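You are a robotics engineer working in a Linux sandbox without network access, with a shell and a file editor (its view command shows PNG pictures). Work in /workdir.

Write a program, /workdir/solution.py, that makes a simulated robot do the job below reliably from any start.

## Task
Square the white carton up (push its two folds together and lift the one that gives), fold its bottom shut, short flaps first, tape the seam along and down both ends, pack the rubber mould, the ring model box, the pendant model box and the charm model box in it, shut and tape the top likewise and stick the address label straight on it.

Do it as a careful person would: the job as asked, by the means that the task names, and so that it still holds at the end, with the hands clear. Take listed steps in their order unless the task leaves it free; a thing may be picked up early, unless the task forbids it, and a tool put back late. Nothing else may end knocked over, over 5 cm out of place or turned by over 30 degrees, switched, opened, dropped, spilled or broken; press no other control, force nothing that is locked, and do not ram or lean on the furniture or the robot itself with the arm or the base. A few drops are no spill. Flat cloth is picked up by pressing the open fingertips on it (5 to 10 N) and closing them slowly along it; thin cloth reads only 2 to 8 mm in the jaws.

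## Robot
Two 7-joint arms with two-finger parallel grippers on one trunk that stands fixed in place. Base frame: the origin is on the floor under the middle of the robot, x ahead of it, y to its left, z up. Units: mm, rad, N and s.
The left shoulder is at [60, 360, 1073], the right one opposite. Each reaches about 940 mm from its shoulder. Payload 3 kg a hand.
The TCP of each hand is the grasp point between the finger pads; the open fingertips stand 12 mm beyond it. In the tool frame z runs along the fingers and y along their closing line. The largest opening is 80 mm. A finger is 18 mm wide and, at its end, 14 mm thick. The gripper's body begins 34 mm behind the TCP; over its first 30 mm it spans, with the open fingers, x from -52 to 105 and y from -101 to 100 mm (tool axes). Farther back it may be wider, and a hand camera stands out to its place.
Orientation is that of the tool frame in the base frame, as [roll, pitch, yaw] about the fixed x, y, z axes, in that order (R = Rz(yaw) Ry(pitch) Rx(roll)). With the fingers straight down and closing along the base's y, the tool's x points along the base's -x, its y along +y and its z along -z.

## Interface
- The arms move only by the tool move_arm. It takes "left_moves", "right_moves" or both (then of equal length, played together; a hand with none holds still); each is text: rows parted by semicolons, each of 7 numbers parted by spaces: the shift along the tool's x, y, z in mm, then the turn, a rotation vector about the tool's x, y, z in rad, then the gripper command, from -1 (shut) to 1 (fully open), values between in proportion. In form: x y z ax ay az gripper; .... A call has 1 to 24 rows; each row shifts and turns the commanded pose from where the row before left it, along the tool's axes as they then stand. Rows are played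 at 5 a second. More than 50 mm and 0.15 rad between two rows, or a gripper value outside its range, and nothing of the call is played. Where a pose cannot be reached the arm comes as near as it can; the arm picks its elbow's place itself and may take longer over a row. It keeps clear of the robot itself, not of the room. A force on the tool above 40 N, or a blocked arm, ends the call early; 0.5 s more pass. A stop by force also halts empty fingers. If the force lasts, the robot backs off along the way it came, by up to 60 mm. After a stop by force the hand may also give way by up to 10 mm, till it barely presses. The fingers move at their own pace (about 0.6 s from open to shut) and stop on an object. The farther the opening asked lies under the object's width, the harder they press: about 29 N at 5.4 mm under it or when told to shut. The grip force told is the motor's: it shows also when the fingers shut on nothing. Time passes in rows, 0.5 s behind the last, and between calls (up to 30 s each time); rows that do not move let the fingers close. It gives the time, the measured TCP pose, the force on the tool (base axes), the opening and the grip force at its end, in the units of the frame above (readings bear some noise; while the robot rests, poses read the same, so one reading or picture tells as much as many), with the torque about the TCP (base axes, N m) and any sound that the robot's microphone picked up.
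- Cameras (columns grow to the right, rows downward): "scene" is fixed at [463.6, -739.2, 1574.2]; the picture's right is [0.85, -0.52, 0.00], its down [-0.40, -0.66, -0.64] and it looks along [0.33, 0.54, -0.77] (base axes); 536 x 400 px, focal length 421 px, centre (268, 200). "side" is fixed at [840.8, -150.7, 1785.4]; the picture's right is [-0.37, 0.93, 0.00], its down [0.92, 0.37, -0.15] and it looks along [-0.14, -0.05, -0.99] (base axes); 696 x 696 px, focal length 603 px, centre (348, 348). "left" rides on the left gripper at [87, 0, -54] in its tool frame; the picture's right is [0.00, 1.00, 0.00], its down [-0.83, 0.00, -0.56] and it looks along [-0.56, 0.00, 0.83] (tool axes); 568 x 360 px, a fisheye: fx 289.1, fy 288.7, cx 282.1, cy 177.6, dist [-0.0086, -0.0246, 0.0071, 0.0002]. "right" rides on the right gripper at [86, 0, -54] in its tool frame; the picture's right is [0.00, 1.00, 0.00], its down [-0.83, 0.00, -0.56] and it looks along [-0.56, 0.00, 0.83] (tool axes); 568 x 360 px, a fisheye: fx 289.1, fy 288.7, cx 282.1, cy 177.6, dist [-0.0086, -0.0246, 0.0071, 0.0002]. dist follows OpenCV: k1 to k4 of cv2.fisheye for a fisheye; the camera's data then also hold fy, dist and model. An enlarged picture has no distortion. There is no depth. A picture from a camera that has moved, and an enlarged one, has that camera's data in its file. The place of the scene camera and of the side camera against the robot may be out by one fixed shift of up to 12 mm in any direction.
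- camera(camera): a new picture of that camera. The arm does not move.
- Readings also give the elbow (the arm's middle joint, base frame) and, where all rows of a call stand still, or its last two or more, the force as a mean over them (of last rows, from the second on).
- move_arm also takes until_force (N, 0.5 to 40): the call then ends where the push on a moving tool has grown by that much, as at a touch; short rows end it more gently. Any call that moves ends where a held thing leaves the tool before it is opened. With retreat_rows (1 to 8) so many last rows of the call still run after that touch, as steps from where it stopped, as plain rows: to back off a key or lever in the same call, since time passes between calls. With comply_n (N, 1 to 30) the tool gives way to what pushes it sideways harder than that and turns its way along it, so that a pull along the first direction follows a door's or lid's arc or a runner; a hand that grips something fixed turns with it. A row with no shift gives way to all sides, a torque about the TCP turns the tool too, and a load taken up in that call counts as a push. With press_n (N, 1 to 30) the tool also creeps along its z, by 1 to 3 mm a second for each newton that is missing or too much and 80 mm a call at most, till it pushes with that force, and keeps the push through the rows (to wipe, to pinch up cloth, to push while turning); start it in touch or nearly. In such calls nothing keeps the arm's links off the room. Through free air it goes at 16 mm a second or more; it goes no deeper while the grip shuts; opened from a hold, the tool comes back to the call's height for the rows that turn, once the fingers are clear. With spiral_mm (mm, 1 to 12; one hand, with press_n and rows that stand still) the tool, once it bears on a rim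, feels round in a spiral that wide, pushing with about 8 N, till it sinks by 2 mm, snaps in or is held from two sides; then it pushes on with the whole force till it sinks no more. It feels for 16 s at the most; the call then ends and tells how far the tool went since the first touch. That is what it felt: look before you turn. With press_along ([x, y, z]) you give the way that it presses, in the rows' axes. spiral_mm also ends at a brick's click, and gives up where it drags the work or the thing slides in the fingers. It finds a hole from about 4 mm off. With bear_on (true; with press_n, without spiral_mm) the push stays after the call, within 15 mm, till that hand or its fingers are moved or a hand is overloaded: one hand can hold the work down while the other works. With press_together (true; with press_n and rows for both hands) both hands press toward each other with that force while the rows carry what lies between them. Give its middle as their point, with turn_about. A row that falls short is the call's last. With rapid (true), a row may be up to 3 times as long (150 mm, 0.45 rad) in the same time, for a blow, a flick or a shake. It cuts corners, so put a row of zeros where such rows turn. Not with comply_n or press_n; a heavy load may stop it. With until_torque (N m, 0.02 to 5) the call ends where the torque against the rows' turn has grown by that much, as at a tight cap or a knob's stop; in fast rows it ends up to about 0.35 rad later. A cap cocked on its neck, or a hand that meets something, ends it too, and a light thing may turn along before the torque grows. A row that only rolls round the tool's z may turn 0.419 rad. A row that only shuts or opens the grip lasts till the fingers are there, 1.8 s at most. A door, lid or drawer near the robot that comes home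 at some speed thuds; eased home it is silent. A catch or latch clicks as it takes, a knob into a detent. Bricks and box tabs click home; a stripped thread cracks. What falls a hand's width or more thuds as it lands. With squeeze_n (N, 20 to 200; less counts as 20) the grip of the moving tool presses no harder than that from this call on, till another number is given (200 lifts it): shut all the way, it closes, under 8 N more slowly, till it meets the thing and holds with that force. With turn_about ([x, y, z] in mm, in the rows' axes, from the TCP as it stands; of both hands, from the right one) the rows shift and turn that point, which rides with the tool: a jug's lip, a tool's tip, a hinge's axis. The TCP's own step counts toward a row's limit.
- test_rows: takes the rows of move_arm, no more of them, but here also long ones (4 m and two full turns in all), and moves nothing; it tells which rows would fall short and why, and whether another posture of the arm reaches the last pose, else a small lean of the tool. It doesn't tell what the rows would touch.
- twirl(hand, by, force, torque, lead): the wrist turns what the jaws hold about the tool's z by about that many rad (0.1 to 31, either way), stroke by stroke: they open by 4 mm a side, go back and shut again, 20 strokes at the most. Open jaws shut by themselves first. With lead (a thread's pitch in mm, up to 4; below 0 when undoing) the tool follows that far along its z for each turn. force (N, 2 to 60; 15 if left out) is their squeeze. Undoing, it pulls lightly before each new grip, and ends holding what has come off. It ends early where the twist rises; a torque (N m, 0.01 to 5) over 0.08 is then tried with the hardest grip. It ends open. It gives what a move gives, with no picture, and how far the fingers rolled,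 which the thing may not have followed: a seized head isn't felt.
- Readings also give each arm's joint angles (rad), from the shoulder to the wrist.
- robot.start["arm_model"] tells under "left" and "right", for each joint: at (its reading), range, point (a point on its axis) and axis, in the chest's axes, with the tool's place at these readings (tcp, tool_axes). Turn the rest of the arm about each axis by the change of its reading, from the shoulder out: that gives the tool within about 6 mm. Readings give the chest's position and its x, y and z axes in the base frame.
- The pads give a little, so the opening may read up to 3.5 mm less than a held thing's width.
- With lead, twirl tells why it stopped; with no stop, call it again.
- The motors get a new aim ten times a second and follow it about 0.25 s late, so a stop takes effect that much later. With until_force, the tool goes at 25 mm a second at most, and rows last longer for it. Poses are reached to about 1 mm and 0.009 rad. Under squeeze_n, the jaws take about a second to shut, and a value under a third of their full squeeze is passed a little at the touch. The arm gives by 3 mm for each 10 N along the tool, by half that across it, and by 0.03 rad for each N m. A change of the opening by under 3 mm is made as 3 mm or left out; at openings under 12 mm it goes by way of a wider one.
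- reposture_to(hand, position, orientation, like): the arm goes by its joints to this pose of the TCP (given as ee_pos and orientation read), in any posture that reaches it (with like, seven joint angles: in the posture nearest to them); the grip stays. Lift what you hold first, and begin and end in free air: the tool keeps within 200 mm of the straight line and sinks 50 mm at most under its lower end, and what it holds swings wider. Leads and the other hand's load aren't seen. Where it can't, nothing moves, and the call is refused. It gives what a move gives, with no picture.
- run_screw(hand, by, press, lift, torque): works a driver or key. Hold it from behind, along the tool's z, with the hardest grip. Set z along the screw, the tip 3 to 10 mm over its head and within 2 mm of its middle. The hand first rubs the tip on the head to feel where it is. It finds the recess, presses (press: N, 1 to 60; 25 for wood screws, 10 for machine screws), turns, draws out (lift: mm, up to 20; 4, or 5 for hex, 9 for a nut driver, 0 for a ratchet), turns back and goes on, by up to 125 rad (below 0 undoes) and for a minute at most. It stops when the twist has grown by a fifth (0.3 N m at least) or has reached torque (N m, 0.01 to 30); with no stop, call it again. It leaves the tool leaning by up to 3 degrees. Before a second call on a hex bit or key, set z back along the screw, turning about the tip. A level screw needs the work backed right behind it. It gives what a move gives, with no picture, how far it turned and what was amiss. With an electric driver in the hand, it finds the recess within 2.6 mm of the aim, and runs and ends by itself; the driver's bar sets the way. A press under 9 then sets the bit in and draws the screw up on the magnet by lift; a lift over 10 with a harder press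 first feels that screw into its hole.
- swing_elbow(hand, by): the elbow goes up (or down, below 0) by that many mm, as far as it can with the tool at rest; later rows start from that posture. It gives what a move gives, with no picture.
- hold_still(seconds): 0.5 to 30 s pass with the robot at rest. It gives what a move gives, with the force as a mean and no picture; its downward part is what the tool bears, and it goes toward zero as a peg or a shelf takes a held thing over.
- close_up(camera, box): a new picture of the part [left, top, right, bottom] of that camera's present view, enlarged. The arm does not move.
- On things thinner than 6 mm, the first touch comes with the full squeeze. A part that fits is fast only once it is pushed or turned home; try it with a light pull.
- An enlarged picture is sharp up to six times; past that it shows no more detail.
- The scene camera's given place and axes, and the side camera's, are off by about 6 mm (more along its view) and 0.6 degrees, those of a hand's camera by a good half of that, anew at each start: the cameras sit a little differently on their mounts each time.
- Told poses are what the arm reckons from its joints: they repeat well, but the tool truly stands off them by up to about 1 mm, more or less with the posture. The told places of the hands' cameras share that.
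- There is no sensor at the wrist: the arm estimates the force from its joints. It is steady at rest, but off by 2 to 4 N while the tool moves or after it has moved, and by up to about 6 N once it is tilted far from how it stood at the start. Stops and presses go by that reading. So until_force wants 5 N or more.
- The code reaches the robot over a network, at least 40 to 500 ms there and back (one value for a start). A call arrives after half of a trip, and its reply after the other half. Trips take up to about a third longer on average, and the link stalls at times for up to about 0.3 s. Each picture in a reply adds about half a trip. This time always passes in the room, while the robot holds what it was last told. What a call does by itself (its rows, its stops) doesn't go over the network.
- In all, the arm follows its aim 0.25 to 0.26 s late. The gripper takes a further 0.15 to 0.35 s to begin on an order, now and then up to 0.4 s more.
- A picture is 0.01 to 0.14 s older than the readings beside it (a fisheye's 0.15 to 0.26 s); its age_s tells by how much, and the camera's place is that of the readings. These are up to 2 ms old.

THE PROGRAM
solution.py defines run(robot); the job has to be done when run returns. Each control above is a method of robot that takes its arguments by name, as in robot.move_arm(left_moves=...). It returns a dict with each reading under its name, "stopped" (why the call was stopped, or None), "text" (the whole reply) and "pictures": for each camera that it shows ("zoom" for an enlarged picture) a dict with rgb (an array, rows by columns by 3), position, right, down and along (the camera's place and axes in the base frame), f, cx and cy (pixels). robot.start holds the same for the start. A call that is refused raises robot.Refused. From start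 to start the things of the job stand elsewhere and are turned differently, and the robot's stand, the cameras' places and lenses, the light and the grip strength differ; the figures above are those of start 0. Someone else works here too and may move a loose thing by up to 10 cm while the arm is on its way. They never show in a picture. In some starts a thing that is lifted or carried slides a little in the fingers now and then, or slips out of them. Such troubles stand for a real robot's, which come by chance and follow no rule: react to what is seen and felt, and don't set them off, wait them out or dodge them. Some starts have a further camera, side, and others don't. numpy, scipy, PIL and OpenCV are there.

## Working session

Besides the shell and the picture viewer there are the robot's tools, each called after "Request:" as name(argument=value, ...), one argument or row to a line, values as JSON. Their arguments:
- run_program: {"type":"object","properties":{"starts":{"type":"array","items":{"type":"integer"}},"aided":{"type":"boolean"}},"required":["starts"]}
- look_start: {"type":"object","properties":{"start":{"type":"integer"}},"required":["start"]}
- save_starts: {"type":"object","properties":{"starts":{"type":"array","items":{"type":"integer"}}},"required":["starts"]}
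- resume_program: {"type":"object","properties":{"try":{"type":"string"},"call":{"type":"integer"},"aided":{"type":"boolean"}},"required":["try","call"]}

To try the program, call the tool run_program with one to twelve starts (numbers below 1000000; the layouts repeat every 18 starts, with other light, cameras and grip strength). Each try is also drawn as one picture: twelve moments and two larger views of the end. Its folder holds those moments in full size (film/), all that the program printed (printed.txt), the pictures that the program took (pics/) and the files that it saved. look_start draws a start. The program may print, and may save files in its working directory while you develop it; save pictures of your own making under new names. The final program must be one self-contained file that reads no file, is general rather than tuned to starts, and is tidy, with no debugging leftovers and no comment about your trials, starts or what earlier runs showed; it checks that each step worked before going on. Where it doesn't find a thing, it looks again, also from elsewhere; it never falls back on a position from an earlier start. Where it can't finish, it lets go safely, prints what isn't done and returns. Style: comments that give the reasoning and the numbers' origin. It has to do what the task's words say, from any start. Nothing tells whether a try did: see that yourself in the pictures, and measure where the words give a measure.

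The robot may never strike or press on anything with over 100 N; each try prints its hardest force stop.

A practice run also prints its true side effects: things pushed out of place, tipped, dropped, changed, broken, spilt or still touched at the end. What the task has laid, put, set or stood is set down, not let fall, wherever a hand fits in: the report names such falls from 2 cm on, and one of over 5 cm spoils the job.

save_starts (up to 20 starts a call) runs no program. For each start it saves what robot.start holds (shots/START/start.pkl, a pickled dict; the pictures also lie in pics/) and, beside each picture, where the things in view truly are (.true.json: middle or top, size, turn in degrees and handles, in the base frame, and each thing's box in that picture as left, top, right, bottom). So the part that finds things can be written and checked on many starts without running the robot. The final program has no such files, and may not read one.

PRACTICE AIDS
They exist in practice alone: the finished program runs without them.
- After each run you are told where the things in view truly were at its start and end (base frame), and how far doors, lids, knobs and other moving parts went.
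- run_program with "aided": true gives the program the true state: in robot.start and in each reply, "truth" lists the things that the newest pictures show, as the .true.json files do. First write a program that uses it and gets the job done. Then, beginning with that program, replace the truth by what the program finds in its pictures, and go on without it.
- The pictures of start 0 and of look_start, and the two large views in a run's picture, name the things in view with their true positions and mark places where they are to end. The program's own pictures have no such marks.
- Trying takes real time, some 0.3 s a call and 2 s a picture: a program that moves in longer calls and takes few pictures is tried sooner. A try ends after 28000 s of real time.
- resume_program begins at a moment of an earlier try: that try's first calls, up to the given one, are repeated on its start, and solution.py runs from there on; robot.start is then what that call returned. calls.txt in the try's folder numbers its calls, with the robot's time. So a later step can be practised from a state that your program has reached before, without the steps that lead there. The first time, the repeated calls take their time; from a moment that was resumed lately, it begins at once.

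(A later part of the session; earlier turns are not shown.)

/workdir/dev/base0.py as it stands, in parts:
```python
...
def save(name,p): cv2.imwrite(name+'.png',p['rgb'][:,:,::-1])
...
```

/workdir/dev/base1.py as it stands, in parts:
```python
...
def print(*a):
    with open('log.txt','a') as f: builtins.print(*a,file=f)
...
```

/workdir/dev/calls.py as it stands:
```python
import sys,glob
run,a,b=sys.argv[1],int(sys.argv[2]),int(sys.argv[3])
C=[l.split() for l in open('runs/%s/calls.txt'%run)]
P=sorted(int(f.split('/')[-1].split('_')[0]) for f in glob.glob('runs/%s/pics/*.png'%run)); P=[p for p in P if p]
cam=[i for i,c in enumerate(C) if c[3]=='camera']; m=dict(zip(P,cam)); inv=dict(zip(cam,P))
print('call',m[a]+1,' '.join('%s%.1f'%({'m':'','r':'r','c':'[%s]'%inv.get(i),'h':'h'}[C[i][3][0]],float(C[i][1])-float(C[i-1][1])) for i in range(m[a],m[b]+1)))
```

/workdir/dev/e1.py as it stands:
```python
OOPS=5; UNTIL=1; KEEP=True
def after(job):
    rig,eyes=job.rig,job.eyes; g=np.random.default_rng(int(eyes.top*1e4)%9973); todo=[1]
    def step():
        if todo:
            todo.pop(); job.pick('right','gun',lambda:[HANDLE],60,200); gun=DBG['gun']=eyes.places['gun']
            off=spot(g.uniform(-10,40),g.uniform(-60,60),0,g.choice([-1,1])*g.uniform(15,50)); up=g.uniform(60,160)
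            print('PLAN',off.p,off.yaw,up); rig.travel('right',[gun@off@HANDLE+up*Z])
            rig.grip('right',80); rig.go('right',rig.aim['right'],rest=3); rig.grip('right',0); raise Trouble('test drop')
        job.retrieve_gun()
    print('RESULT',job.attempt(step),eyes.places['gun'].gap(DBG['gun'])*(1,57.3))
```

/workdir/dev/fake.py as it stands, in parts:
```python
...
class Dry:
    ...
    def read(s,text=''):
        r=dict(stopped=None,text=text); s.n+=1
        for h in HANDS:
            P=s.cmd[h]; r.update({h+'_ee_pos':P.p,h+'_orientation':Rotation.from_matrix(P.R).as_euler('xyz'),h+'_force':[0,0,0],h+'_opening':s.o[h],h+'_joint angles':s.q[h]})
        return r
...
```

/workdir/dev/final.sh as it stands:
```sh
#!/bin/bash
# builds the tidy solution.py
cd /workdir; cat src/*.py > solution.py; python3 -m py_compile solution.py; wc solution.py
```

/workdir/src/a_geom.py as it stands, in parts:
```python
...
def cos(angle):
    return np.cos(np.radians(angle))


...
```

```bash
cd /workdir && head -12 runs/112_start10/log.txt | cut -c1-200; echo; head -7 runs/112_start16/log.txt | cut -c1-200; echo; sed -n 36,48p runs/112_start10/calls.txt | tr '\n' ';'; echo; sed -n 36,48p runs/111_start129/calls.txt | tr '\n' ';'; echo; grep -h "touch\|STOP" runs/112_start*/log.txt | grep -v "z\b" | cut -c1-120 | head -20
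```

```text
== 0 find the things #0 t=0
   hop right True d0.53 err 0.01 15.2s [-0.42  0.07  0.19  1.85 -0.19  1.12 -1.22] [-0.02  0.04 -0.27  1.83  0.21  1.3  -1.75] 
   STOP stopped in row 24 (right hand): the force on the tool passed its limit at 40 N (the readings are from after the stop); the commanded pose is now the m
  .touch<survey! t=71 r p[ 439.8 -410.2  752.4] F[-0.6  0.4  2.5] o79.9
  .survey t=72 r p[ 439.7 -410.7  871.9] F[ 0.7  1.1 -2.3] o79.9
  .grip<pick t=77 r p[ 439.7 -410.9  872.6] F[ 1.   1.6 -2.3] o59.9
  see gun #49 [ 529.4 -669.8  739.9] 19.7 moved 4.4 0.2 q93/1 
  .pick t=85 r p[ 571.  -654.2  765.6] F[-0.2  1.5  0.1] o59.9
  .grip<pick t=86 r p[ 571.  -654.4  765.5] F[0.  0.9 0.3] o22.0
  .pick t=88 r p[ 571.  -655.4  895.2] F[-0.6  1.1 -5. ] o22.0
PLAN [29.41 23.95  0.  ] -18.173053819259447 87.83988171207918
  .step t=94 r p[ 593.6 -636.2  853.9] F[ 0.3  0.8 -2.2] o79.7

== 0 find the things #0 t=0
   hop right True d0.57 err 0.01 14.2s [ 0.16  0.21 -0.38  2.17  0.35  0.81 -1.17] [ 0.06  0.04 -0.34  1.83  0.21  1.29 -1.74] 
  .touch<survey! t=66 r p[ 500.7 -469.9  752.4] F[-0.4  0.9 -0.2] o80.1
  .survey t=67 r p[ 500.7 -470.   871.5] F[-1.   3.1 -1.1] o80.1
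  .grip<pick t=69 r p[ 500.7 -470.2  871.9] F[ 0.3  2.2 -2.4] o59.8
  see gun #46 [ 626.7 -579.4  739.9] 9.3 moved 1.1 0.7 q92/1 
  .pick t=76 r p[ 670.8 -571.1  766.6] F[1.8 0.7 0.2] o59.8

36 44.4 s move_arm;37 44.5 s camera;38 59.6 s reposture_to;39 61.2 s reposture_to;40 63.0 s reposture_to;41 64.7 s reposture_to;42 65.6 s move_arm;43 70.9 s move_arm;44 72.3 s move_arm;45 76.6 s move_arm;46 78.1 s reposture_to;47 79.7 s reposture_to;48 80.5 s move_arm;
36 53.2 s move_arm;37 53.5 s camera;38 71.3 s reposture_to;39 73.1 s reposture_to;40 75.0 s reposture_to;41 76.8 s reposture_to;42 77.8 s move_arm;43 82.8 s move_arm;44 85.3 s move_arm;45 104.1 s move_arm;46 106.0 s reposture_to;47 108.6 s reposture_to;48 109.6 s move_arm;
  .touch<survey! t=65 r p[ 539.5 -410.3  751.9] F[-0.6  1.6 -0.7] o80.0
  .touch<put! t=157 r p[ 651.7 -741.5  765.2] F[ 0.7 -0.1 -2.6] o22.0
   STOP stopped in row 24 (right hand): the force on the tool passed its limit at 40 N (the readings are from after the 
  .touch<survey! t=71 r p[ 439.8 -410.2  752.4] F[-0.6  0.4  2.5] o79.9
  .touch<put! t=153 r p[ 570.9 -654.6  765.3] F[ 0.2  1.  -4.3] o22.0
  .touch<survey! t=69 r p[ 460.4 -450.1  752.6] F[-0.7  2.  -0.4] o80.0
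  .touch<put! t=130 r p[ 635.  -531.2  766.4] F[-1.8  1.4  0.3] o22.0
  .touch<survey! t=66 r p[ 500.7 -469.9  752.4] F[-0.4  0.9 -0.2] o80.1
  .touch<put! t=121 r p[ 671.1 -571.   765.7] F[-0.4  0.9 -2.2] o22.0
  .touch<survey! t=81 r p[ 460.4 -409.5  751.6] F[-0.4  0.1  0. ] o79.9
  .touch<put! t=153 r p[ 558.  -534.8  763.6] F[-0.8 -0.6 -3.1] o22.1
  .touch<survey! t=68 r p[ 600.  -610.1  752.5] F[-0.9  2.3 -0.4] o80.0
  .touch<put! t=127 r p[ 769.1 -685.3  765.7] F[ 0.9  1.8 -3.6] o22.0
```

```bash
cd /workdir && python3 - <<'P'
import glob
for r in sorted(glob.glob('runs/10[78]_start*')+glob.glob('runs/11[012]_start*')):
    C=[l.split() for l in open(r+'/calls.txt')]
    cam=[i for i,c in enumerate(C) if c[3]=='camera'][7]
    j=[i for i in range(cam+1,cam+14) if C[i][3]=='move_arm'][:4]
    print(r[5:],' '.join('%.1f'%(float(C[i][1])-float(C[i-1][1])) for i in j),end=' | ')
P
echo; grep -l "passed its limit" runs/*/log.txt 2>/dev/null | wc -l; grep -h -A1 "passed its limit" runs/{09,10,11}*/log.txt | grep -v "^--" | cut -c1-110 | paste - - | awk '{$1=$1};1' | sed 's/the force on the tool passed its limit//; s/(the readings[^.]*//' | cut -c1-130 | tail -30
```

```text
107_start100 0.8 5.1 1.5 1.6 | 107_start101 0.8 4.6 2.1 0.9 | 107_start102 0.9 4.9 1.5 0.8 | 107_start103 1.0 5.3 1.9 27.0 | 107_start104 0.8 5.0 2.2 1.6 | 107_start105 0.8 5.2 1.5 0.9 | 107_start106 1.1 5.4 1.7 1.9 | 107_start107 0.7 5.1 1.3 0.7 | 108_start103 0.9 5.1 1.9 18.4 | 108_start104 0.8 5.0 1.3 0.8 | 108_start108 0.8 4.9 1.4 18.2 | 108_start109 1.0 5.0 1.6 1.8 | 108_start110 1.1 5.3 1.8 11.6 | 108_start111 1.0 5.0 1.5 0.9 | 108_start112 0.8 5.2 1.6 17.5 | 108_start113 1.0 5.3 1.6 12.8 | 110_start114 0.9 5.0 1.6 16.2 | 110_start115 0.8 5.4 1.4 0.9 | 110_start116 0.9 5.2 1.5 1.0 | 110_start117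 0.9 5.1 1.5 28.0 | 110_start118 0.8 5.3 1.3 28.7 | 110_start119 1.0 5.3 1.5 17.1 | 110_start120 0.8 5.0 1.4 0.7 | 110_start121 0.8 5.0 1.7 21.2 | 111_start122 0.9 5.0 1.6 1.6 | 111_start123 0.8 5.1 1.3 21.1 | 111_start124 1.0 5.2 1.7 16.8 | 111_start125 0.8 5.3 1.4 0.8 | 111_start126 0.7 5.0 1.4 0.9 | 111_start127 0.8 4.8 1.4 0.7 | 111_start128 1.0 5.1 1.6 18.3 | 111_start129 1.0 5.0 2.5 18.8 | 112_start0 0.8 5.3 1.4 5.6 | 112_start10 0.9 5.3 1.4 4.3 | 112_start13 0.9 5.1 1.8 2.7 | 112_start16 0.8 5.1 1.4 2.3 | 112_start3 1.1 5.3 2.1 4.4 | 112_start7 1.0 5.0 1.6 2.5 | 
22
STOP stopped in row 22 (left hand):  at 40 N .4 129.6 739.9] -91.3 moved 0.7 0.4 q89/1 true [520.0, 131.0, 750.0] -1.0
STOP stopped in row 1 (right hand):  at 40 N 
OOPS #281 Trouble tape/pick/grip/shift/go/move STOP stopped in row 14 (right hand):  at 48 N 
Trouble: stopped in row 14 (right hand):  at 48 N 
STOP stopped in row 12 (right hand):  at 50 N 
OOPS #770 Trouble fold/crease/go/move STOP stopped in row 13 (right hand):  at 52 N 
Trouble: stopped in row 13 (right hand):  at 52 N 
STOP stopped in row 11 (left hand):  at 40 N 
OOPS #830 Trouble <lambda>/tape/draw_tape/go/move/move STOP stopped in row 23 (left hand):  at 40 N 
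.touch<put! t=1185 l p[499.4 110.6 764.8] F[-1.2 -0.3 -0.5] o46.8 STOP stopped in row 24 (right hand):  at 40 N 
.touch<survey! t=71 r p[ 439.8 -410.2 752.4] F[-0.6 0.4 2.5] o79.9
```

```bash
cd /workdir && echo "OOPS=5" > dev/e1.py; rm -rf bak/src_c17b; cp -r src bak/src_c17b; dev/final.sh; awk 'length>120' solution.py | wc -l; grep -n -i "truth\|open(\|pickle\|debug\|trial\|earlier\|todo\|imwrite\|time\.sleep" solution.py; grep -n "print(" solution.py; sed -n 1,32p solution.py; python3 - <<'P'
import ast,re
s=open('solution.py').read(); t=ast.parse(s)
names=[n.name for n in ast.walk(t) if isinstance(n,(ast.FunctionDef,ast.ClassDef))]+[x.id for n in t.body if isinstance(n,ast.Assign) for y in n.targets for x in ast.walk(y) if isinstance(x,ast.Name)]+[a.asname or a.name for n in t.body if isinstance(n,(ast.Import,ast.ImportFrom)) for a in n.names]
print('unused:',[n for n in names if len(re.findall(r'\b%s\b'%n,s))<2 and not n.startswith('__')])
P
```

```text
  2269  14679 113030 solution.py
0
463:        Of several paths, the earlier the better, it takes one that comes easy; gives that path.
2253:                print("Trouble:", trouble)
2261:                print("Trouble:", trouble)
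2269:    print("Not done: " + "; ".join(name for name, _ in job.steps) if job.steps else "Done.")
"""Sets up a flat carton, packs four things in it, tapes it shut and labels it.

Only the hand cameras are used. They are calibrated against each other and a touch on the
bench, and things are found by fitting their edges. Every hand path is given in the frame of
the thing worked on. As the bench is small and the paths are long, a model of the arms chooses
a place for the carton before each piece of work, and goods that lie there are set aside.
Each step checks its result, and is tried again from what is seen if it failed.

The sizes, colours and stiffnesses below are those of the things themselves; those of the
hands, cameras and arms are from the robot's description.
"""

from contextlib import suppress
from copy import copy

import cv2
import numpy as np
from scipy.ndimage import gaussian_filter1d
from scipy.optimize import least_squares
from scipy.spatial.transform import Rotation
from scipy.special import expit, softmax

X, Y, Z = np.eye(3)
HANDS = ("left", "right")
OTHER = {"left": "right", "right": "left"}


class Trouble(Exception):
    """A step did not do what it should."""


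# ---------------------------------------------------------------- geometry
unused: []
```

Request:
run_program(
  starts=[130,131,132,133,134,135,136,137],
)

```text
start 130: the program ran to its end; ended at 1623 s after 936 calls; force stops 1, the hardest at 40 N; side effects: none; picture: runs/113_start130/film.png
truly, at the start (base frame, mm): white carton middle [550.0, -173.0, 742.0], turned -27.0 degrees; rubber mould middle [526.0, 73.0, 750.0], turned 163.0 degrees; white carton inside top [531.0, -211.0, 818.0], turned -27.0 degrees; ring model box middle [442.0, 94.0, 758.0], turned -19.0 degrees; pendant model box middle [493.0, 306.0, 755.0], turned -137.0 degrees; charm model box middle [530.0, 208.0, 755.0], turned -31.0 degrees; address label middle [657.0, 210.0, 815.0], turned -115.0 degrees; white carton back bottom flap middle [645.0, -318.0, 751.0], turned to 0.0 degrees (shut 90.0, open 0.0); white carton right bottom flap middle [674.0, -328.0, 744.0], turned to -0.0 degrees (shut 90.0, open 0.0); white carton back wall middle [684.0, -240.0, 751.0], turned to 178.0 degrees (shut 90.0, open 0.0); white carton front bottom flap middle [511.0, -250.0, 742.0], turned to 0.0 degrees (shut 90.0, open 0.0); white carton left bottom flap middle [486.0, -233.0, 748.0], turned to 0.0 degrees (shut 90.0, open 0.0); white carton left wall middle [523.0, -160.0, 748.0], turned to 2.0 degrees (shut 90.0, open 0.0); white carton back top flap middle [723.0, -163.0, 751.0], turned to 0.0 degrees (shut 90.0, open 0.0); label feeder middle [681.0, 199.0, 777.0], turned -115.0 degrees; white carton front top flap middle [589.0, -96.0, 742.0], turned to 0.0 degrees (shut 90.0, open 0.0)
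truly, at the end (base frame, mm): white carton middle [591.0, -237.0, 790.0], turned 168.0 degrees; rubber mould middle [614.0, -122.0, 754.0], turned -12.0 degrees; white carton inside top [606.0, -162.0, 748.0], turned 168.0 degrees; ring model box middle [595.0, -203.0, 762.0], turned -11.0 degrees; pendant model box middle [611.0, -128.0, 779.0], turned -102.0 degrees; charm model box middle [595.0, -205.0, 795.0], turned 168.0 degrees; address label middle [612.0, -125.0, 840.0], turned -101.0 degrees
truly, parts that move: white carton back bottom flap turns from 90 (shut) to 0 (open) degrees: 0 at the start, -1.5 to 90.3 on the way, 90 at the end; white carton right bottom flap turns from 90 (shut) to 0 (open) degrees: -0 at the start, -0 to 108.3 on the way, 89.7 at the end; white carton back wall turns from 90 (shut) to 0 (open) degrees: 178 at the start, 81.8 to 178 on the way, 91 at the end; white carton front bottom flap turns from 90 (shut) to 0 (open) degrees: 0 at the start, -1.6 to 90.3 on the way, 90 at the end; white carton left bottom flap turns from 90 (shut) to 0 (open) degrees: 0 at the start, 0 to 109.1 on the way, 89.7 at the end; white carton left wall turns from 90 (shut) to 0 (open) degrees: 2 at the start, 2 to 98.2 on the way, 89 at the end; white carton back top flap turns from 90 (shut) to 0 (open) degrees: 0 at the start, -1.3 to 90.3 on the way, 90.1 at the end; white carton front top flap turns from 90 (shut) to 0 (open) degrees: 0 at the start, -1.5 to 90.3 on the way, 90.1 at the end
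Trouble: stopped in row 6 (right hand): the held thing left the tool; the commanded pose is now the measured one
Done.

start 131: the program ran to its end; ended at 2415 s after 1228 calls; force stops 0; side effects: none; picture: runs/113_start131/film.png
truly, at the start (base frame, mm): white carton middle [637.0, -156.0, 742.0], turned -125.0 degrees; rubber mould middle [487.0, -33.0, 750.0], turned -2.0 degrees; white carton inside top [603.0, -132.0, 818.0], turned -125.0 degrees; ring model box middle [596.0, 45.0, 758.0], turned -110.0 degrees; pendant model box middle [641.0, 177.0, 755.0], turned 110.0 degrees; charm model box middle [561.0, 283.0, 755.0], turned 29.0 degrees; address label middle [780.0, 72.0, 815.0], turned -82.0 degrees; white carton back wall middle [552.0, -280.0, 751.0], turned to 178.0 degrees (shut 90.0, open 0.0); white carton back bottom flap middle [481.0, -230.0, 751.0], turned to 0.0 degrees (shut 90.0, open 0.0); white carton right wall middle [535.0, -305.0, 744.0], turned to 2.0 degrees (shut 90.0, open 0.0); white carton left wall middle [654.0, -132.0, 748.0], turned to 2.0 degrees (shut 90.0, open 0.0); white carton back top flap middle [623.0, -329.0, 751.0], turned to 0.0 degrees (shut 90.0, open 0.0); white carton right bottom flap middle [467.0, -257.0, 744.0], turned to -0.0 degrees (shut 90.0, open 0.0); white carton front bottom flap middle [566.0, -107.0, 742.0], turned to 0.0 degrees (shut 90.0, open 0.0); white carton left bottom flap middle [587.0, -85.0, 748.0], turned to 0.0 degrees (shut 90.0, open 0.0); white carton right top flap middle [602.0, -351.0, 744.0], turned to -0.0 degrees (shut 90.0, open 0.0)
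truly, at the end (base frame, mm): white carton middle [580.0, -216.0, 790.0], turned 168.0 degrees; rubber mould middle [600.0, -102.0, 754.0], turned 169.0 degrees; white carton inside top [596.0, -141.0, 748.0], turned 168.0 degrees; ring model box middle [586.0, -182.0, 762.0], turned -100.0 degrees; pendant model box middle [598.0, -107.0, 779.0], turned 79.0 degrees; charm model box middle [587.0, -178.0, 795.0], turned 79.0 degrees; address label middle [601.0, -108.0, 840.0], turned -101.0 degrees
truly, parts that move: white carton back wall turns from 90 (shut) to 0 (open) degrees: 178 at the start, 79.6 to 178 on the way, 91 at the end; white carton back bottom flap turns from 90 (shut) to 0 (open) degrees: 0 at the start, -1.5 to 90.3 on the way, 90 at the end; white carton right wall turns from 90 (shut) to 0 (open) degrees: 2 at the start, 2 to 100.4 on the way, 89 at the end; white carton left wall turns from 90 (shut) to 0 (open) degrees: 2 at the start, 2 to 100.4 on the way, 89 at the end; white carton back top flap turns from 90 (shut) to 0 (open) degrees: 0 at the start, -1.5 to 90.3 on the way, 90 at the end; white carton right bottom flap turns from 90 (shut) to 0 (open) degrees: -0 at the start, -0 to 106.7 on the way, 89.7 at the end; white carton front bottom flap turns from 90 (shut) to 0 (open) degrees: 0 at the start, -1.5 to 90.3 on the way, 90 at the end; white carton left bottom flap turns from 90 (shut) to 0 (open) degrees: 0 at the start, 0 to 108.8 on the way, 89.7 at the end
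Trouble: stopped in row 5 (left hand): the held thing left the tool; the commanded pose is now the measured one
Trouble: the tape does not run along the seam and down both ends
Trouble: stopped (right hand): the held thing left the tool; the commanded pose is now the measured one
Done.

start 132: the program ran to its end; ended at 1712 s after 920 calls; force stops 0; side effects: none; picture: runs/113_start132/film.png
truly, at the start (base frame, mm): white carton middle [596.0, -206.0, 742.0], turned -80.0 degrees; rubber mould middle [567.0, 229.0, 750.0], turned -8.0 degrees; white carton inside top [554.0, -213.0, 818.0], turned -80.0 degrees; ring model box middle [508.0, 1.0, 758.0], turned -163.0 degrees; pendant model box middle [663.0, 181.0, 755.0], turned -7.0 degrees; charm model box middle [595.0, 5.0, 755.0], turned -22.0 degrees; address label middle [731.0, 45.0, 815.0], turned -99.0 degrees; label feeder middle [757.0, 41.0, 777.0], turned -99.0 degrees; white carton back wall middle [620.0, -353.0, 751.0], turned to 178.0 degrees (shut 90.0, open 0.0); white carton back bottom flap middle [535.0, -368.0, 751.0], turned to 0.0 degrees (shut 90.0, open 0.0); white carton back top flap middle [706.0, -339.0, 751.0], turned to 0.0 degrees (shut 90.0, open 0.0); white carton front bottom flap middle [510.0, -220.0, 742.0], turned to 0.0 degrees (shut 90.0, open 0.0); white carton left wall middle [591.0, -176.0, 748.0], turned to 2.0 degrees (shut 90.0, open 0.0); white carton left bottom flap middle [509.0, -190.0, 748.0], turned to 0.0 degrees (shut 90.0, open 0.0); white carton front top flap middle [681.0, -191.0, 742.0], turned to 0.0 degrees (shut 90.0, open 0.0); red tape gun middle [682.0, -605.0, 769.0], turned 33.0 degrees
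truly, at the end (base frame, mm): white carton middle [635.0, -237.0, 790.0], turned 120.0 degrees; rubber mould middle [738.0, -180.0, 754.0], turned -60.0 degrees; white carton inside top [702.0, -198.0, 748.0], turned 120.0 degrees; ring model box middle [663.0, -215.0, 762.0], turned -149.0 degrees; pendant model box middle [732.0, -181.0, 779.0], turned 30.0 degrees; charm model box middle [663.0, -217.0, 795.0], turned 120.0 degrees; address label middle [737.0, -184.0, 840.0], turned -149.0 degrees
truly, parts that move: white carton back wall turns from 90 (shut) to 0 (open) degrees: 178 at the start, 82.1 to 178 on the way, 91.1 at the end; white carton back bottom flap turns from 90 (shut) to 0 (open) degrees: 0 at the start, -16.7 to 90.3 on the way, 89.9 at the end; white carton back top flap turns from 90 (shut) to 0 (open) degrees: 0 at the start, -1.5 to 90.3 on the way, 90.2 at the end; white carton front bottom flap turns from 90 (shut) to 0 (open) degrees: 0 at the start, -16.6 to 90.3 on the way, 89.9 at the end; white carton left wall turns from 90 (shut) to 0 (open) degrees: 2 at the start, 2 to 97.9 on the way, 88.9 at the end; white carton left bottom flap turns from 90 (shut) to 0 (open) degrees: 0 at the start, 0 to 107.4 on the way, 89.7 at the end; white carton front top flap turns from 90 (shut) to 0 (open) degrees: 0 at the start, -1.5 to 90.3 on the way, 90.2 at the end; white carton left top flap turns from 90 (shut) to 0 (open) degrees: 0 at the start, 0 to 107.2 on the way, 89.9 at the end
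Done.

start 133: the program ran to its end; ended at 1603 s after 920 calls; force stops 0; side effects: none; picture: runs/113_start133/film.png
truly, at the start (base frame, mm): white carton middle [744.0, -301.0, 742.0], turned -127.0 degrees; rubber mould middle [749.0, -81.0, 750.0], turned -107.0 degrees; white carton inside top [710.0, -275.0, 818.0], turned -127.0 degrees; ring model box middle [775.0, 106.0, 758.0], turned -19.0 degrees; pendant model box middle [630.0, -89.0, 755.0], turned 5.0 degrees; charm model box middle [788.0, 16.0, 755.0], turned 92.0 degrees; address label middle [896.0, -77.0, 815.0], turned -109.0 degrees; white carton back bottom flap middle [584.0, -367.0, 751.0], turned to 0.0 degrees (shut 90.0, open 0.0); white carton right bottom flap middle [569.0, -394.0, 744.0], turned to -0.0 degrees (shut 90.0, open 0.0); white carton back wall middle [653.0, -420.0, 751.0], turned to 178.0 degrees (shut 90.0, open 0.0); white carton front bottom flap middle [675.0, -248.0, 742.0], turned to 0.0 degrees (shut 90.0, open 0.0); white carton left bottom flap middle [696.0, -227.0, 748.0], turned to 0.0 degrees (shut 90.0, open 0.0); white carton back top flap middle [721.0, -472.0, 751.0], turned to 0.0 degrees (shut 90.0, open 0.0); white carton left wall middle [762.0, -277.0, 748.0], turned to 2.0 degrees (shut 90.0, open 0.0)
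truly, at the end (base frame, mm): white carton middle [617.0, -292.0, 790.0], turned 133.0 degrees; rubber mould middle [702.0, -213.0, 754.0], turned 132.0 degrees; white carton inside top [674.0, -240.0, 748.0], turned 133.0 degrees; ring model box middle [641.0, -268.0, 762.0], turned 133.0 degrees; pendant model box middle [700.0, -218.0, 779.0], turned 42.0 degrees; charm model box middle [642.0, -269.0, 795.0], turned -48.0 degrees; address label middle [698.0, -214.0, 840.0], turned -138.0 degrees
truly, parts that move: white carton back bottom flap turns from 90 (shut) to 0 (open) degrees: 0 at the start, -1.5 to 90.3 on the way, 90 at the end; white carton right bottom flap turns from 90 (shut) to 0 (open) degrees: -0 at the start, -0 to 108.8 on the way, 89.7 at the end; white carton back wall turns from 90 (shut) to 0 (open) degrees: 178 at the start, 81 to 178 on the way, 90.9 at the end; white carton front bottom flap turns from 90 (shut) to 0 (open) degrees: 0 at the start, -1.5 to 90.3 on the way, 90 at the end; white carton left bottom flap turns from 90 (shut) to 0 (open) degrees: 0 at the start, 0 to 107.1 on the way, 89.7 at the end; white carton back top flap turns from 90 (shut) to 0 (open) degrees: 0 at the start, -1.5 to 90.3 on the way, 90.1 at the end; white carton left wall turns from 90 (shut) to 0 (open) degrees: 2 at the start, 2 to 99 on the way, 89.1 at the end; white carton left top flap turns from 90 (shut) to 0 (open) degrees: 0 at the start, 0 to 107.1 on the way, 89.8 at the end
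Done.

start 134: the program ran to its end; ended at 1697 s after 996 calls; force stops 0; side effects: none; picture: runs/113_start134/film.png
truly, at the start (base frame, mm): white carton middle [574.0, -265.0, 742.0], turned -105.0 degrees; rubber mould middle [511.0, -22.0, 750.0], turned -22.0 degrees; white carton inside top [533.0, -254.0, 818.0], turned -105.0 degrees; ring model box middle [541.0, 145.0, 758.0], turned -176.0 degrees; pendant model box middle [446.0, 103.0, 755.0], turned -177.0 degrees; charm model box middle [692.0, 109.0, 755.0], turned 31.0 degrees; address label middle [702.0, -20.0, 815.0], turned -111.0 degrees; white carton left wall middle [581.0, -236.0, 748.0], turned to 2.0 degrees (shut 90.0, open 0.0); white carton back wall middle [534.0, -410.0, 751.0], turned to 178.0 degrees (shut 90.0, open 0.0); white carton left top flap middle [661.0, -258.0, 748.0], turned to 0.0 degrees (shut 90.0, open 0.0); white carton front top flap middle [657.0, -288.0, 742.0], turned to 0.0 degrees (shut 90.0, open 0.0); white carton left bottom flap middle [502.0, -214.0, 748.0], turned to 0.0 degrees (shut 90.0, open 0.0); white carton front bottom flap middle [490.0, -243.0, 742.0], turned to 0.0 degrees (shut 90.0, open 0.0); white carton back top flap middle [618.0, -432.0, 751.0], turned to 0.0 degrees (shut 90.0, open 0.0); white carton back bottom flap middle [451.0, -387.0, 751.0], turned to 0.0 degrees (shut 90.0, open 0.0); white carton right wall middle [526.0, -439.0, 744.0], turned to 2.0 degrees (shut 90.0, open 0.0)
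truly, at the end (base frame, mm): white carton middle [605.0, -294.0, 790.0], turned 168.0 degrees; rubber mould middle [629.0, -179.0, 754.0], turned -12.0 degrees; white carton inside top [620.0, -219.0, 748.0], turned 168.0 degrees; ring model box middle [606.0, -260.0, 762.0], turned 78.0 degrees; pendant model box middle [625.0, -184.0, 779.0], turned -102.0 degrees; charm model box middle [608.0, -255.0, 795.0], turned 78.0 degrees; address label middle [625.0, -184.0, 840.0], turned -102.0 degrees
truly, parts that move: white carton left wall turns from 90 (shut) to 0 (open) degrees: 2 at the start, 2 to 98.5 on the way, 88.9 at the end; white carton back wall turns from 90 (shut) to 0 (open) degrees: 178 at the start, 81.5 to 178 on the way, 91.1 at the end; white carton left top flap turns from 90 (shut) to 0 (open) degrees: 0 at the start, 0 to 106.7 on the way, 89.8 at the end; white carton front top flap turns from 90 (shut) to 0 (open) degrees: 0 at the start, -1.4 to 90.3 on the way, 90.1 at the end; white carton left bottom flap turns from 90 (shut) to 0 (open) degrees: 0 at the start, 0 to 110.6 on the way, 89.7 at the end; white carton front bottom flap turns from 90 (shut) to 0 (open) degrees: 0 at the start, -1.5 to 90.3 on the way, 90 at the end; white carton back top flap turns from 90 (shut) to 0 (open) degrees: 0 at the start, -1.5 to 90.3 on the way, 90.1 at the end; white carton back bottom flap turns from 90 (shut) to 0 (open) degrees: 0 at the start, -1.5 to 90.3 on the way, 90 at the end
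Done.

start 135: the program ran to its end; ended at 1719 s after 893 calls; force stops 0; side effects: none; picture: runs/113_start135/film.png
truly, at the start (base frame, mm): white carton middle [493.0, -248.0, 742.0], turned -88.0 degrees; rubber mould middle [432.0, -78.0, 750.0], turned 109.0 degrees; white carton inside top [450.0, -250.0, 818.0], turned -88.0 degrees; ring model box middle [503.0, 37.0, 758.0], turned -71.0 degrees; pendant model box middle [442.0, 172.0, 755.0], turned -127.0 degrees; charm model box middle [628.0, 43.0, 755.0], turned -95.0 degrees; address label middle [681.0, -118.0, 815.0], turned -117.0 degrees; white carton back bottom flap middle [411.0, -401.0, 751.0], turned to 0.0 degrees (shut 90.0, open 0.0); white carton back wall middle [497.0, -398.0, 751.0], turned to 178.0 degrees (shut 90.0, open 0.0); white carton front bottom flap middle [406.0, -251.0, 742.0], turned to 0.0 degrees (shut 90.0, open 0.0); white carton right bottom flap middle [416.0, -431.0, 744.0], turned to -0.0 degrees (shut 90.0, open 0.0); white carton left bottom flap middle [409.0, -221.0, 748.0], turned to 0.0 degrees (shut 90.0, open 0.0); white carton right wall middle [498.0, -428.0, 744.0], turned to 2.0 degrees (shut 90.0, open 0.0); white carton left wall middle [492.0, -218.0, 748.0], turned to 2.0 degrees (shut 90.0, open 0.0); white carton back top flap middle [584.0, -395.0, 751.0], turned to 0.0 degrees (shut 90.0, open 0.0); label feeder middle [704.0, -130.0, 777.0], turned -117.0 degrees
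truly, at the end (base frame, mm): white carton middle [467.0, -256.0, 790.0], turned 180.0 degrees; rubber mould middle [468.0, -142.0, 754.0], turned 180.0 degrees; white carton inside top [467.0, -180.0, 748.0], turned 180.0 degrees; ring model box middle [465.0, -222.0, 762.0], turned -89.0 degrees; pendant model box middle [466.0, -137.0, 779.0], turned -180.0 degrees; charm model box middle [463.0, -218.0, 795.0], turned -90.0 degrees; address label middle [468.0, -146.0, 840.0], turned -89.0 degrees
truly, parts that move: white carton back bottom flap turns from 90 (shut) to 0 (open) degrees: 0 at the start, -1.5 to 90.3 on the way, 90 at the end; white carton back wall turns from 90 (shut) to 0 (open) degrees: 178 at the start, 80.1 to 178 on the way, 91.1 at the end; white carton front bottom flap turns from 90 (shut) to 0 (open) degrees: 0 at the start, -1.5 to 90.3 on the way, 90 at the end; white carton right bottom flap turns from 90 (shut) to 0 (open) degrees: -0 at the start, -0 to 106.8 on the way, 89.7 at the end; white carton left bottom flap turns from 90 (shut) to 0 (open) degrees: 0 at the start, 0 to 111.7 on the way, 89.7 at the end; white carton right wall turns from 90 (shut) to 0 (open) degrees: 2 at the start, 2 to 99.9 on the way, 88.9 at the end; white carton left wall turns from 90 (shut) to 0 (open) degrees: 2 at the start, 2 to 99.9 on the way, 88.9 at the end; white carton back top flap turns from 90 (shut) to 0 (open) degrees: 0 at the start, -1.2 to 90.3 on the way, 90.2 at the end
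Done.

start 136: the program ran to its end; ended at 1843 s after 899 calls; force stops 0; side effects: none; picture: runs/113_start136/film.png
truly, at the start (base frame, mm): white carton middle [652.0, -208.0, 742.0], turned -97.0 degrees; rubber mould middle [643.0, 147.0, 750.0], turned 69.0 degrees; white carton inside top [610.0, -204.0, 818.0], turned -97.0 degrees; ring model box middle [468.0, -209.0, 758.0], turned 70.0 degrees; pendant model box middle [528.0, 21.0, 755.0], turned -179.0 degrees; charm model box middle [401.0, -49.0, 755.0], turned 125.0 degrees; address label middle [665.0, -14.0, 815.0], turned -71.0 degrees; white carton back bottom flap middle [548.0, -347.0, 751.0], turned to 0.0 degrees (shut 90.0, open 0.0); label feeder middle [690.0, -6.0, 777.0], turned -71.0 degrees; white carton back wall middle [634.0, -357.0, 751.0], turned to 178.0 degrees (shut 90.0, open 0.0); white carton front bottom flap middle [566.0, -198.0, 742.0], turned to 0.0 degrees (shut 90.0, open 0.0); white carton back top flap middle [720.0, -367.0, 751.0], turned to 0.0 degrees (shut 90.0, open 0.0); white carton left bottom flap middle [573.0, -169.0, 748.0], turned to 0.0 degrees (shut 90.0, open 0.0); red tape gun middle [607.0, -624.0, 769.0], turned 20.0 degrees; white carton left wall middle [655.0, -178.0, 748.0], turned to 2.0 degrees (shut 90.0, open 0.0); white carton front top flap middle [737.0, -218.0, 742.0], turned to 0.0 degrees (shut 90.0, open 0.0)
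truly, at the end (base frame, mm): white carton middle [600.0, -318.0, 790.0], turned 180.0 degrees; rubber mould middle [600.0, -203.0, 754.0], turned -179.0 degrees; white carton inside top [600.0, -241.0, 748.0], turned 180.0 degrees; ring model box middle [598.0, -285.0, 762.0], turned -90.0 degrees; pendant model box middle [598.0, -207.0, 779.0], turned -90.0 degrees; charm model box middle [598.0, -287.0, 795.0], turned 180.0 degrees; address label middle [596.0, -209.0, 840.0], turned -90.0 degrees
truly, parts that move: white carton back bottom flap turns from 90 (shut) to 0 (open) degrees: 0 at the start, -1.5 to 90.3 on the way, 90 at the end; white carton back wall turns from 90 (shut) to 0 (open) degrees: 178 at the start, 82 to 178 on the way, 91.1 at the end; white carton front bottom flap turns from 90 (shut) to 0 (open) degrees: 0 at the start, -1.7 to 90.3 on the way, 90 at the end; white carton back top flap turns from 90 (shut) to 0 (open) degrees: 0 at the start, -1.4 to 90.3 on the way, 90.2 at the end; white carton left bottom flap turns from 90 (shut) to 0 (open) degrees: 0 at the start, 0 to 110.5 on the way, 89.7 at the end; white carton left wall turns from 90 (shut) to 0 (open) degrees: 2 at the start, 2 to 98 on the way, 88.9 at the end; white carton front top flap turns from 90 (shut) to 0 (open) degrees: 0 at the start, -1.5 to 90.3 on the way, 90.2 at the end; white carton left top flap turns from 90 (shut) to 0 (open) degrees: 0 at the start, 0 to 109.6 on the way, 89.9 at the end
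Done.

start 137: the program ran to its end; ended at 1575 s after 916 calls; force stops 0; side effects: none; picture: runs/113_start137/film.png
truly, at the start (base frame, mm): white carton middle [552.0, -180.0, 742.0], turned -96.0 degrees; rubber mould middle [607.0, -11.0, 750.0], turned 109.0 degrees; white carton inside top [510.0, -176.0, 818.0], turned -96.0 degrees; ring model box middle [544.0, 78.0, 758.0], turned -142.0 degrees; pendant model box middle [510.0, 237.0, 755.0], turned -22.0 degrees; charm model box middle [652.0, 115.0, 755.0], turned -1.0 degrees; address label middle [777.0, 49.0, 815.0], turned -83.0 degrees; white carton back wall middle [536.0, -329.0, 751.0], turned to 178.0 degrees (shut 90.0, open 0.0); white carton left wall middle [555.0, -150.0, 748.0], turned to 2.0 degrees (shut 90.0, open 0.0); white carton back bottom flap middle [450.0, -320.0, 751.0], turned to 0.0 degrees (shut 90.0, open 0.0); white carton back top flap middle [622.0, -338.0, 751.0], turned to 0.0 degrees (shut 90.0, open 0.0); white carton left bottom flap middle [473.0, -142.0, 748.0], turned to 0.0 degrees (shut 90.0, open 0.0); white carton front bottom flap middle [466.0, -171.0, 742.0], turned to 0.0 degrees (shut 90.0, open 0.0); white carton left top flap middle [637.0, -159.0, 748.0], turned to 0.0 degrees (shut 90.0, open 0.0); white carton front top flap middle [638.0, -189.0, 742.0], turned to 0.0 degrees (shut 90.0, open 0.0); white carton right wall middle [533.0, -360.0, 744.0], turned to 2.0 degrees (shut 90.0, open 0.0)
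truly, at the end (base frame, mm): white carton middle [593.0, -250.0, 790.0], turned 156.0 degrees; rubber mould middle [641.0, -143.0, 754.0], turned 156.0 degrees; white carton inside top [623.0, -180.0, 748.0], turned 156.0 degrees; ring model box middle [604.0, -217.0, 762.0], turned 67.0 degrees; pendant model box middle [637.0, -148.0, 779.0], turned -113.0 degrees; charm model box middle [606.0, -213.0, 795.0], turned -114.0 degrees; address label middle [635.0, -147.0, 840.0], turned -114.0 degrees
truly, parts that move: white carton back wall turns from 90 (shut) to 0 (open) degrees: 178 at the start, 79.9 to 178 on the way, 91.1 at the end; white carton left wall turns from 90 (shut) to 0 (open) degrees: 2 at the start, 2 to 100.1 on the way, 88.9 at the end; white carton back bottom flap turns from 90 (shut) to 0 (open) degrees: 0 at the start, -1.5 to 90.3 on the way, 89.9 at the end; white carton back top flap turns from 90 (shut) to 0 (open) degrees: 0 at the start, -0.4 to 90.3 on the way, 90.2 at the end; white carton left bottom flap turns from 90 (shut) to 0 (open) degrees: 0 at the start, 0 to 107.6 on the way, 89.7 at the end; white carton front bottom flap turns from 90 (shut) to 0 (open) degrees: 0 at the start, -1.5 to 90.3 on the way, 89.9 at the end; white carton left top flap turns from 90 (shut) to 0 (open) degrees: 0 at the start, 0 to 107.5 on the way, 89.9 at the end; white carton front top flap turns from 90 (shut) to 0 (open) degrees: 0 at the start, -2.3 to 90.3 on the way, 90.2 at the end
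Trouble: the right hand did not feel what it went for
Done.
```

```bash
cd /workdir; cat > dev/ends3.py <<'P'
"""per run: bottom near, bottom far, top near, top far, label"""
import sys,glob,os,json
import numpy as np
from PIL import Image, ImageDraw
runs=sorted(glob.glob('runs/%s_start*'%sys.argv[1])); W,H=340,215
m=Image.new('RGB',(W*5,H*len(runs)))
for i,r in enumerate(runs):
    fs=sorted(glob.glob(r+'/pics/*.png'),key=lambda f:int(os.path.basename(f).split('_')[0]))[12:]
    D=[json.load(open(f[:-3]+'json')) for f in fs]
    far=[k for k,(f,d) in enumerate(zip(fs,D)) if 'right' in f and abs(d['along'][2]+.906)<.01 and (abs(d['position'][2]-1005)<6 or abs(d['position'][2]-1079)<6 or abs(d['position'][2]-1054)<6 or abs(d['position'][2]-1129)<6)]
    far=[[k for k in far if D[k]['position'][2]>1100][-1],far[-1]]
    near=[[j for j in range(k) if 'left' in fs[j] and min(abs(-D[j]['along'][2]-np.cos(np.radians(a))) for a in(58,43,68))<.008][-1] for k in far]
    for c,k in enumerate((near[0],far[0],near[1],far[1],-1)):
        im=Image.open(fs[k]).convert('RGB').crop((70,10,498,281)).resize((W,H))
        ImageDraw.Draw(im).text((5,5),r[-3:]+' '+os.path.basename(fs[k]),fill=(255,255,0)); m.paste(im,(W*c,H*i))
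m.save('tmp/m.png')
P
python3 dev/ends3.py 113
```

```text
(no output)
```

View /workdir/tmp/m.png

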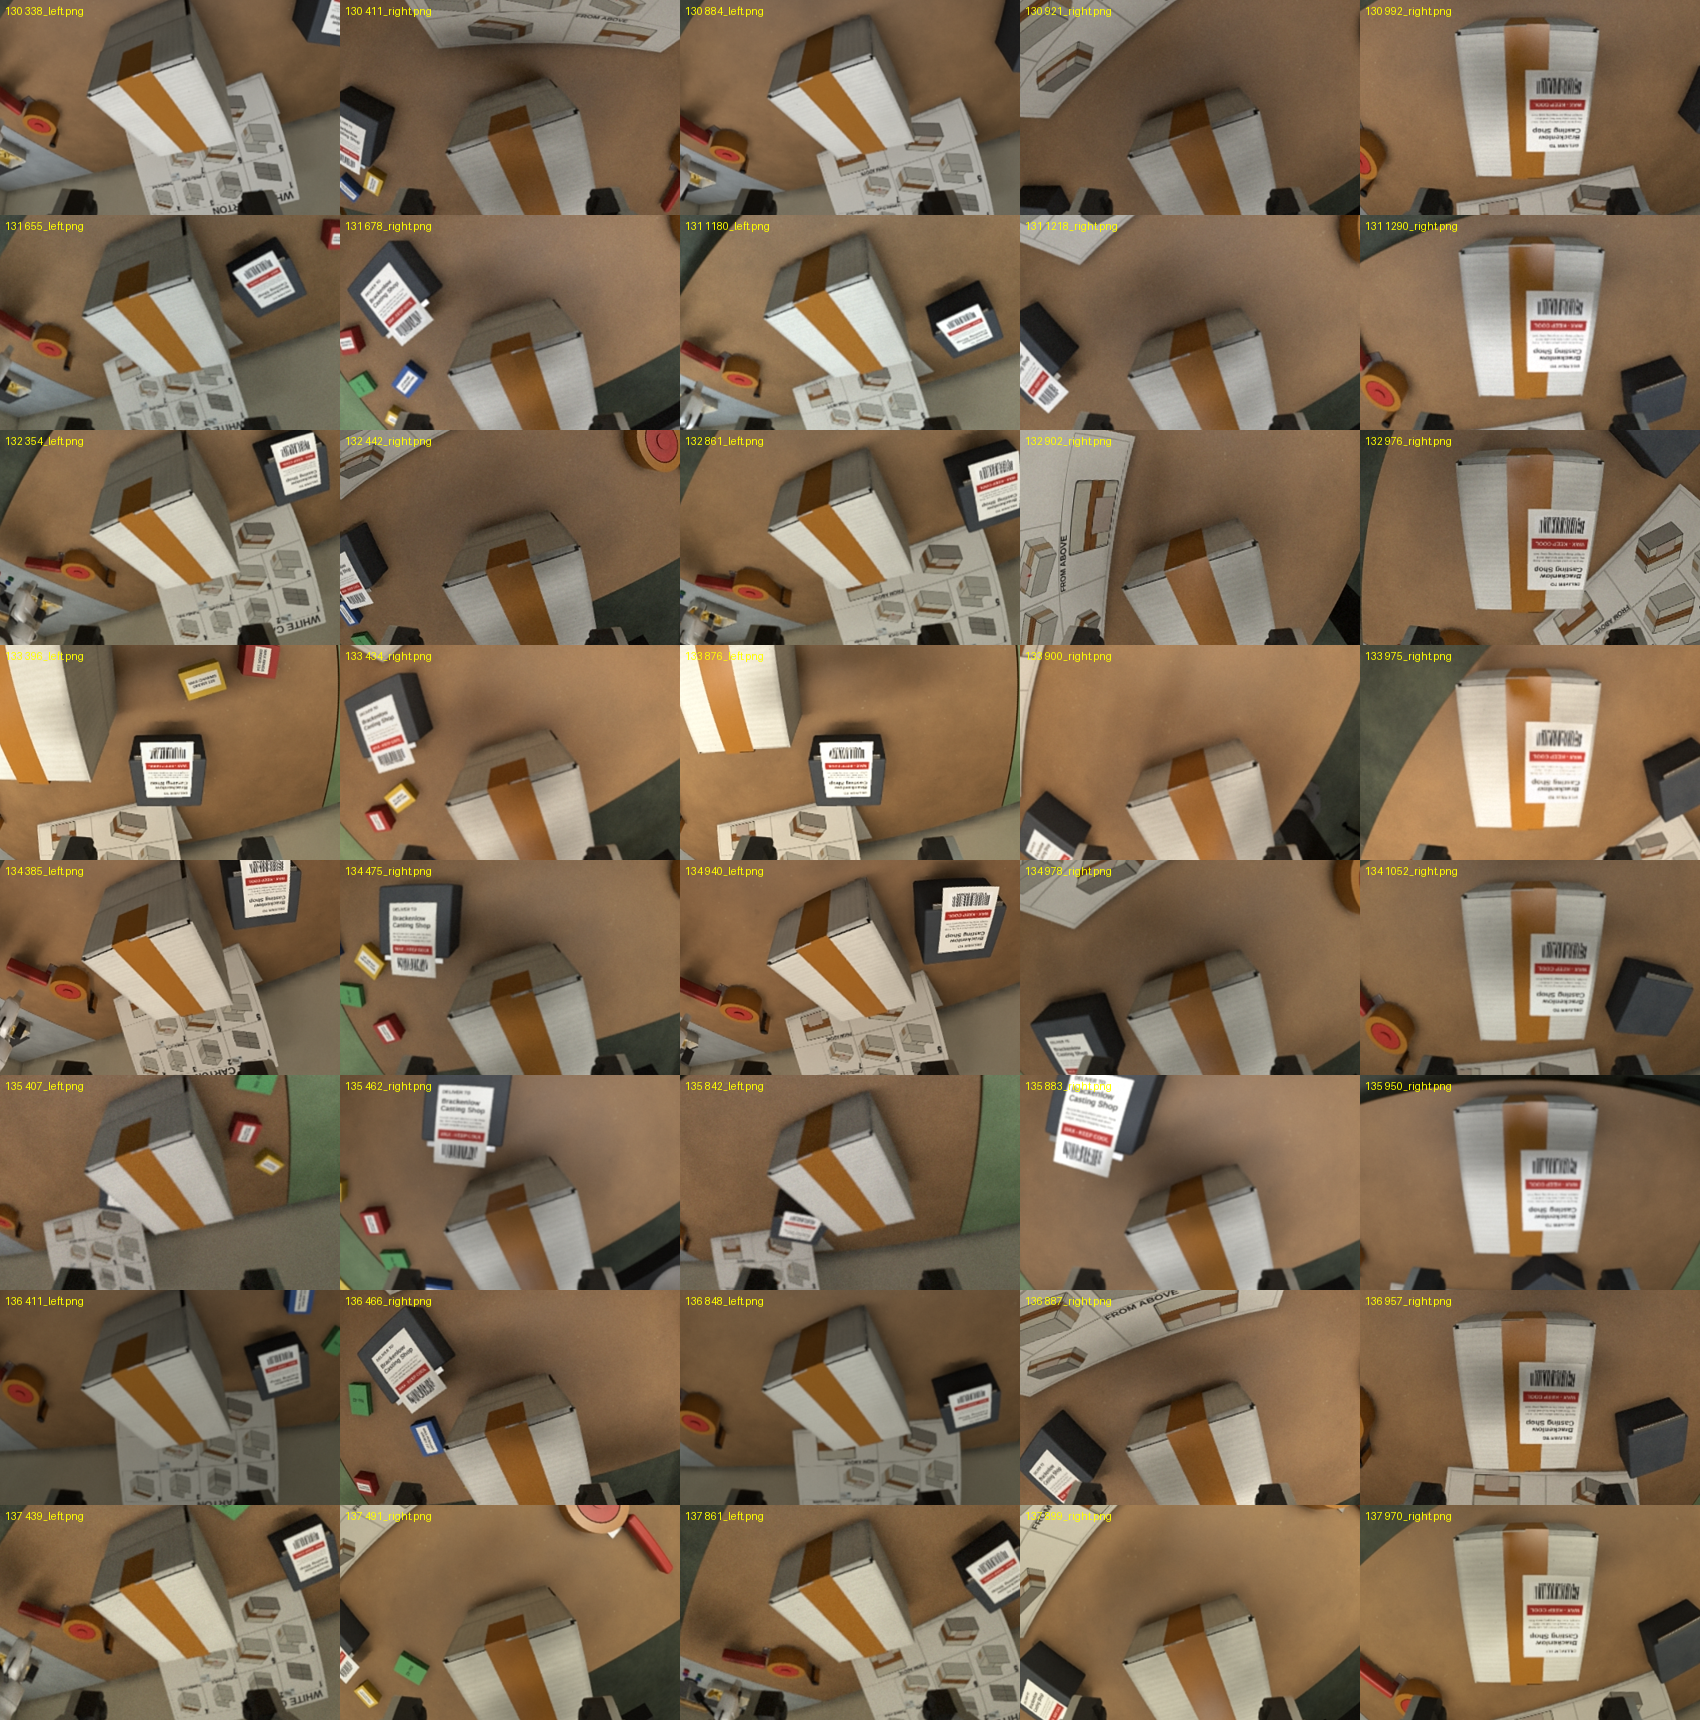

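```bash
cd /workdir && L(){ ls runs/113_start$1/pics/*.png | xargs -n1 basename | sort -n | awk -F_ -v a=$2 -v b=$3 '$1>a && $1<b' | sed 's/.png//; s/_left/l/; s/_right/r/' | tr '\n' ' '; echo; }; L 133 320 370; L 133 830 880; for s in 131 137; do grep hold_still runs/113_start$s/calls.txt | tr '\n' ';'; echo; done; L 131 330 660; L 137 60 220
```

```text
328l 345l 
855r 859l 866r 869r 876l 
69 150.7 s hold_still;438 873.0 s hold_still;543 1091.5 s hold_still;1224 2406.6 s hold_still;
69 118.0 s hold_still;912 1567.7 s hold_still;
339l 340r 349l 350r 358r 371l 390l 430r 434l 441r 444r 450l 453l 456l 459l 462l 469r 479r 485r 493r 497r 503l 506l 509l 512l 515l 522r 531r 536r 550l 567l 604r 608r 614l 617l 620l 623l 626l 633r 638r 651r 655l 
065r 077l 078r 096r 099r 106l 109l 113l 116l 119l 127r 136r 147l 148r 165l 169l 188l 193l 216l 
```

```bash
cd /workdir && python3 - <<'P'
from PIL import Image, ImageDraw
import glob
L=[(133,345),(133,859),(131,390),(131,434),(131,567),(131,608),(137,77),(137,78),(137,96)]
m=Image.new('RGB',(3*480,3*304))
for i,(s,n) in enumerate(L):
    im=Image.open(glob.glob('runs/113_start%d/pics/%03d_*.png'%(s,n))[0]).convert('RGB').resize((480,304)); ImageDraw.Draw(im).text((5,5),'%d %d'%(s,n),fill=(255,255,0)); m.paste(im,(480*(i%3),304*(i//3)))
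m.save('tmp/m.png')
P
python3 dev/calls.py 113_start131 371 434;  python3 dev/calls.py 113_start131 550 608; python3 dev/calls.py 113_start137 65 96
```

```text
call 328 [371]0.4 1.7 r2.1 r1.9 r1.8 1.1 2.8 1.7 2.8 2.9 3.5 1.0 2.7 4.0 4.5 5.7 3.2 [390]0.4 2.6 1.2 1.3 1.0 1.0 5.7 2.8 1.1 1.2 1.0 1.1 1.0 1.0 1.1 1.0 1.1 1.0 1.0 1.1 1.0 1.0 2.4 3.2 1.3 1.2 1.3 1.0 3.5 2.2 r2.4 r2.9 r2.1 1.1 2.2 5.1 2.2 1.2 1.4 [430]0.3 r2.2 r1.9 1.1 [434]0.3
call 499 [550]0.4 1.8 r2.0 r1.8 r1.8 1.1 2.8 1.7 2.8 2.9 3.5 1.0 2.7 2.1 4.5 5.7 3.2 [567]0.4 2.8 1.2 1.3 1.0 5.8 2.8 1.2 1.0 1.1 1.0 1.1 1.0 1.1 1.0 1.1 2.3 3.3 1.4 1.3 1.2 1.1 3.4 2.2 r2.7 r2.8 r2.2 h2.9 1.5 3.3 r2.3 r2.4 1.0 r1.8 r1.7 1.0 [604]0.3 r2.7 1.2 [608]0.3
call 53 [65]0.1 1.6 r1.8 r1.8 0.8 1.2 r1.9 r1.8 r1.7 0.8 [77]0.1 [78]0.2 2.1 1.3 1.5 2.3 h2.5 5.5 0.8 r2.0 r1.9 0.9 r1.7 r1.7 0.8 [96]0.1
```

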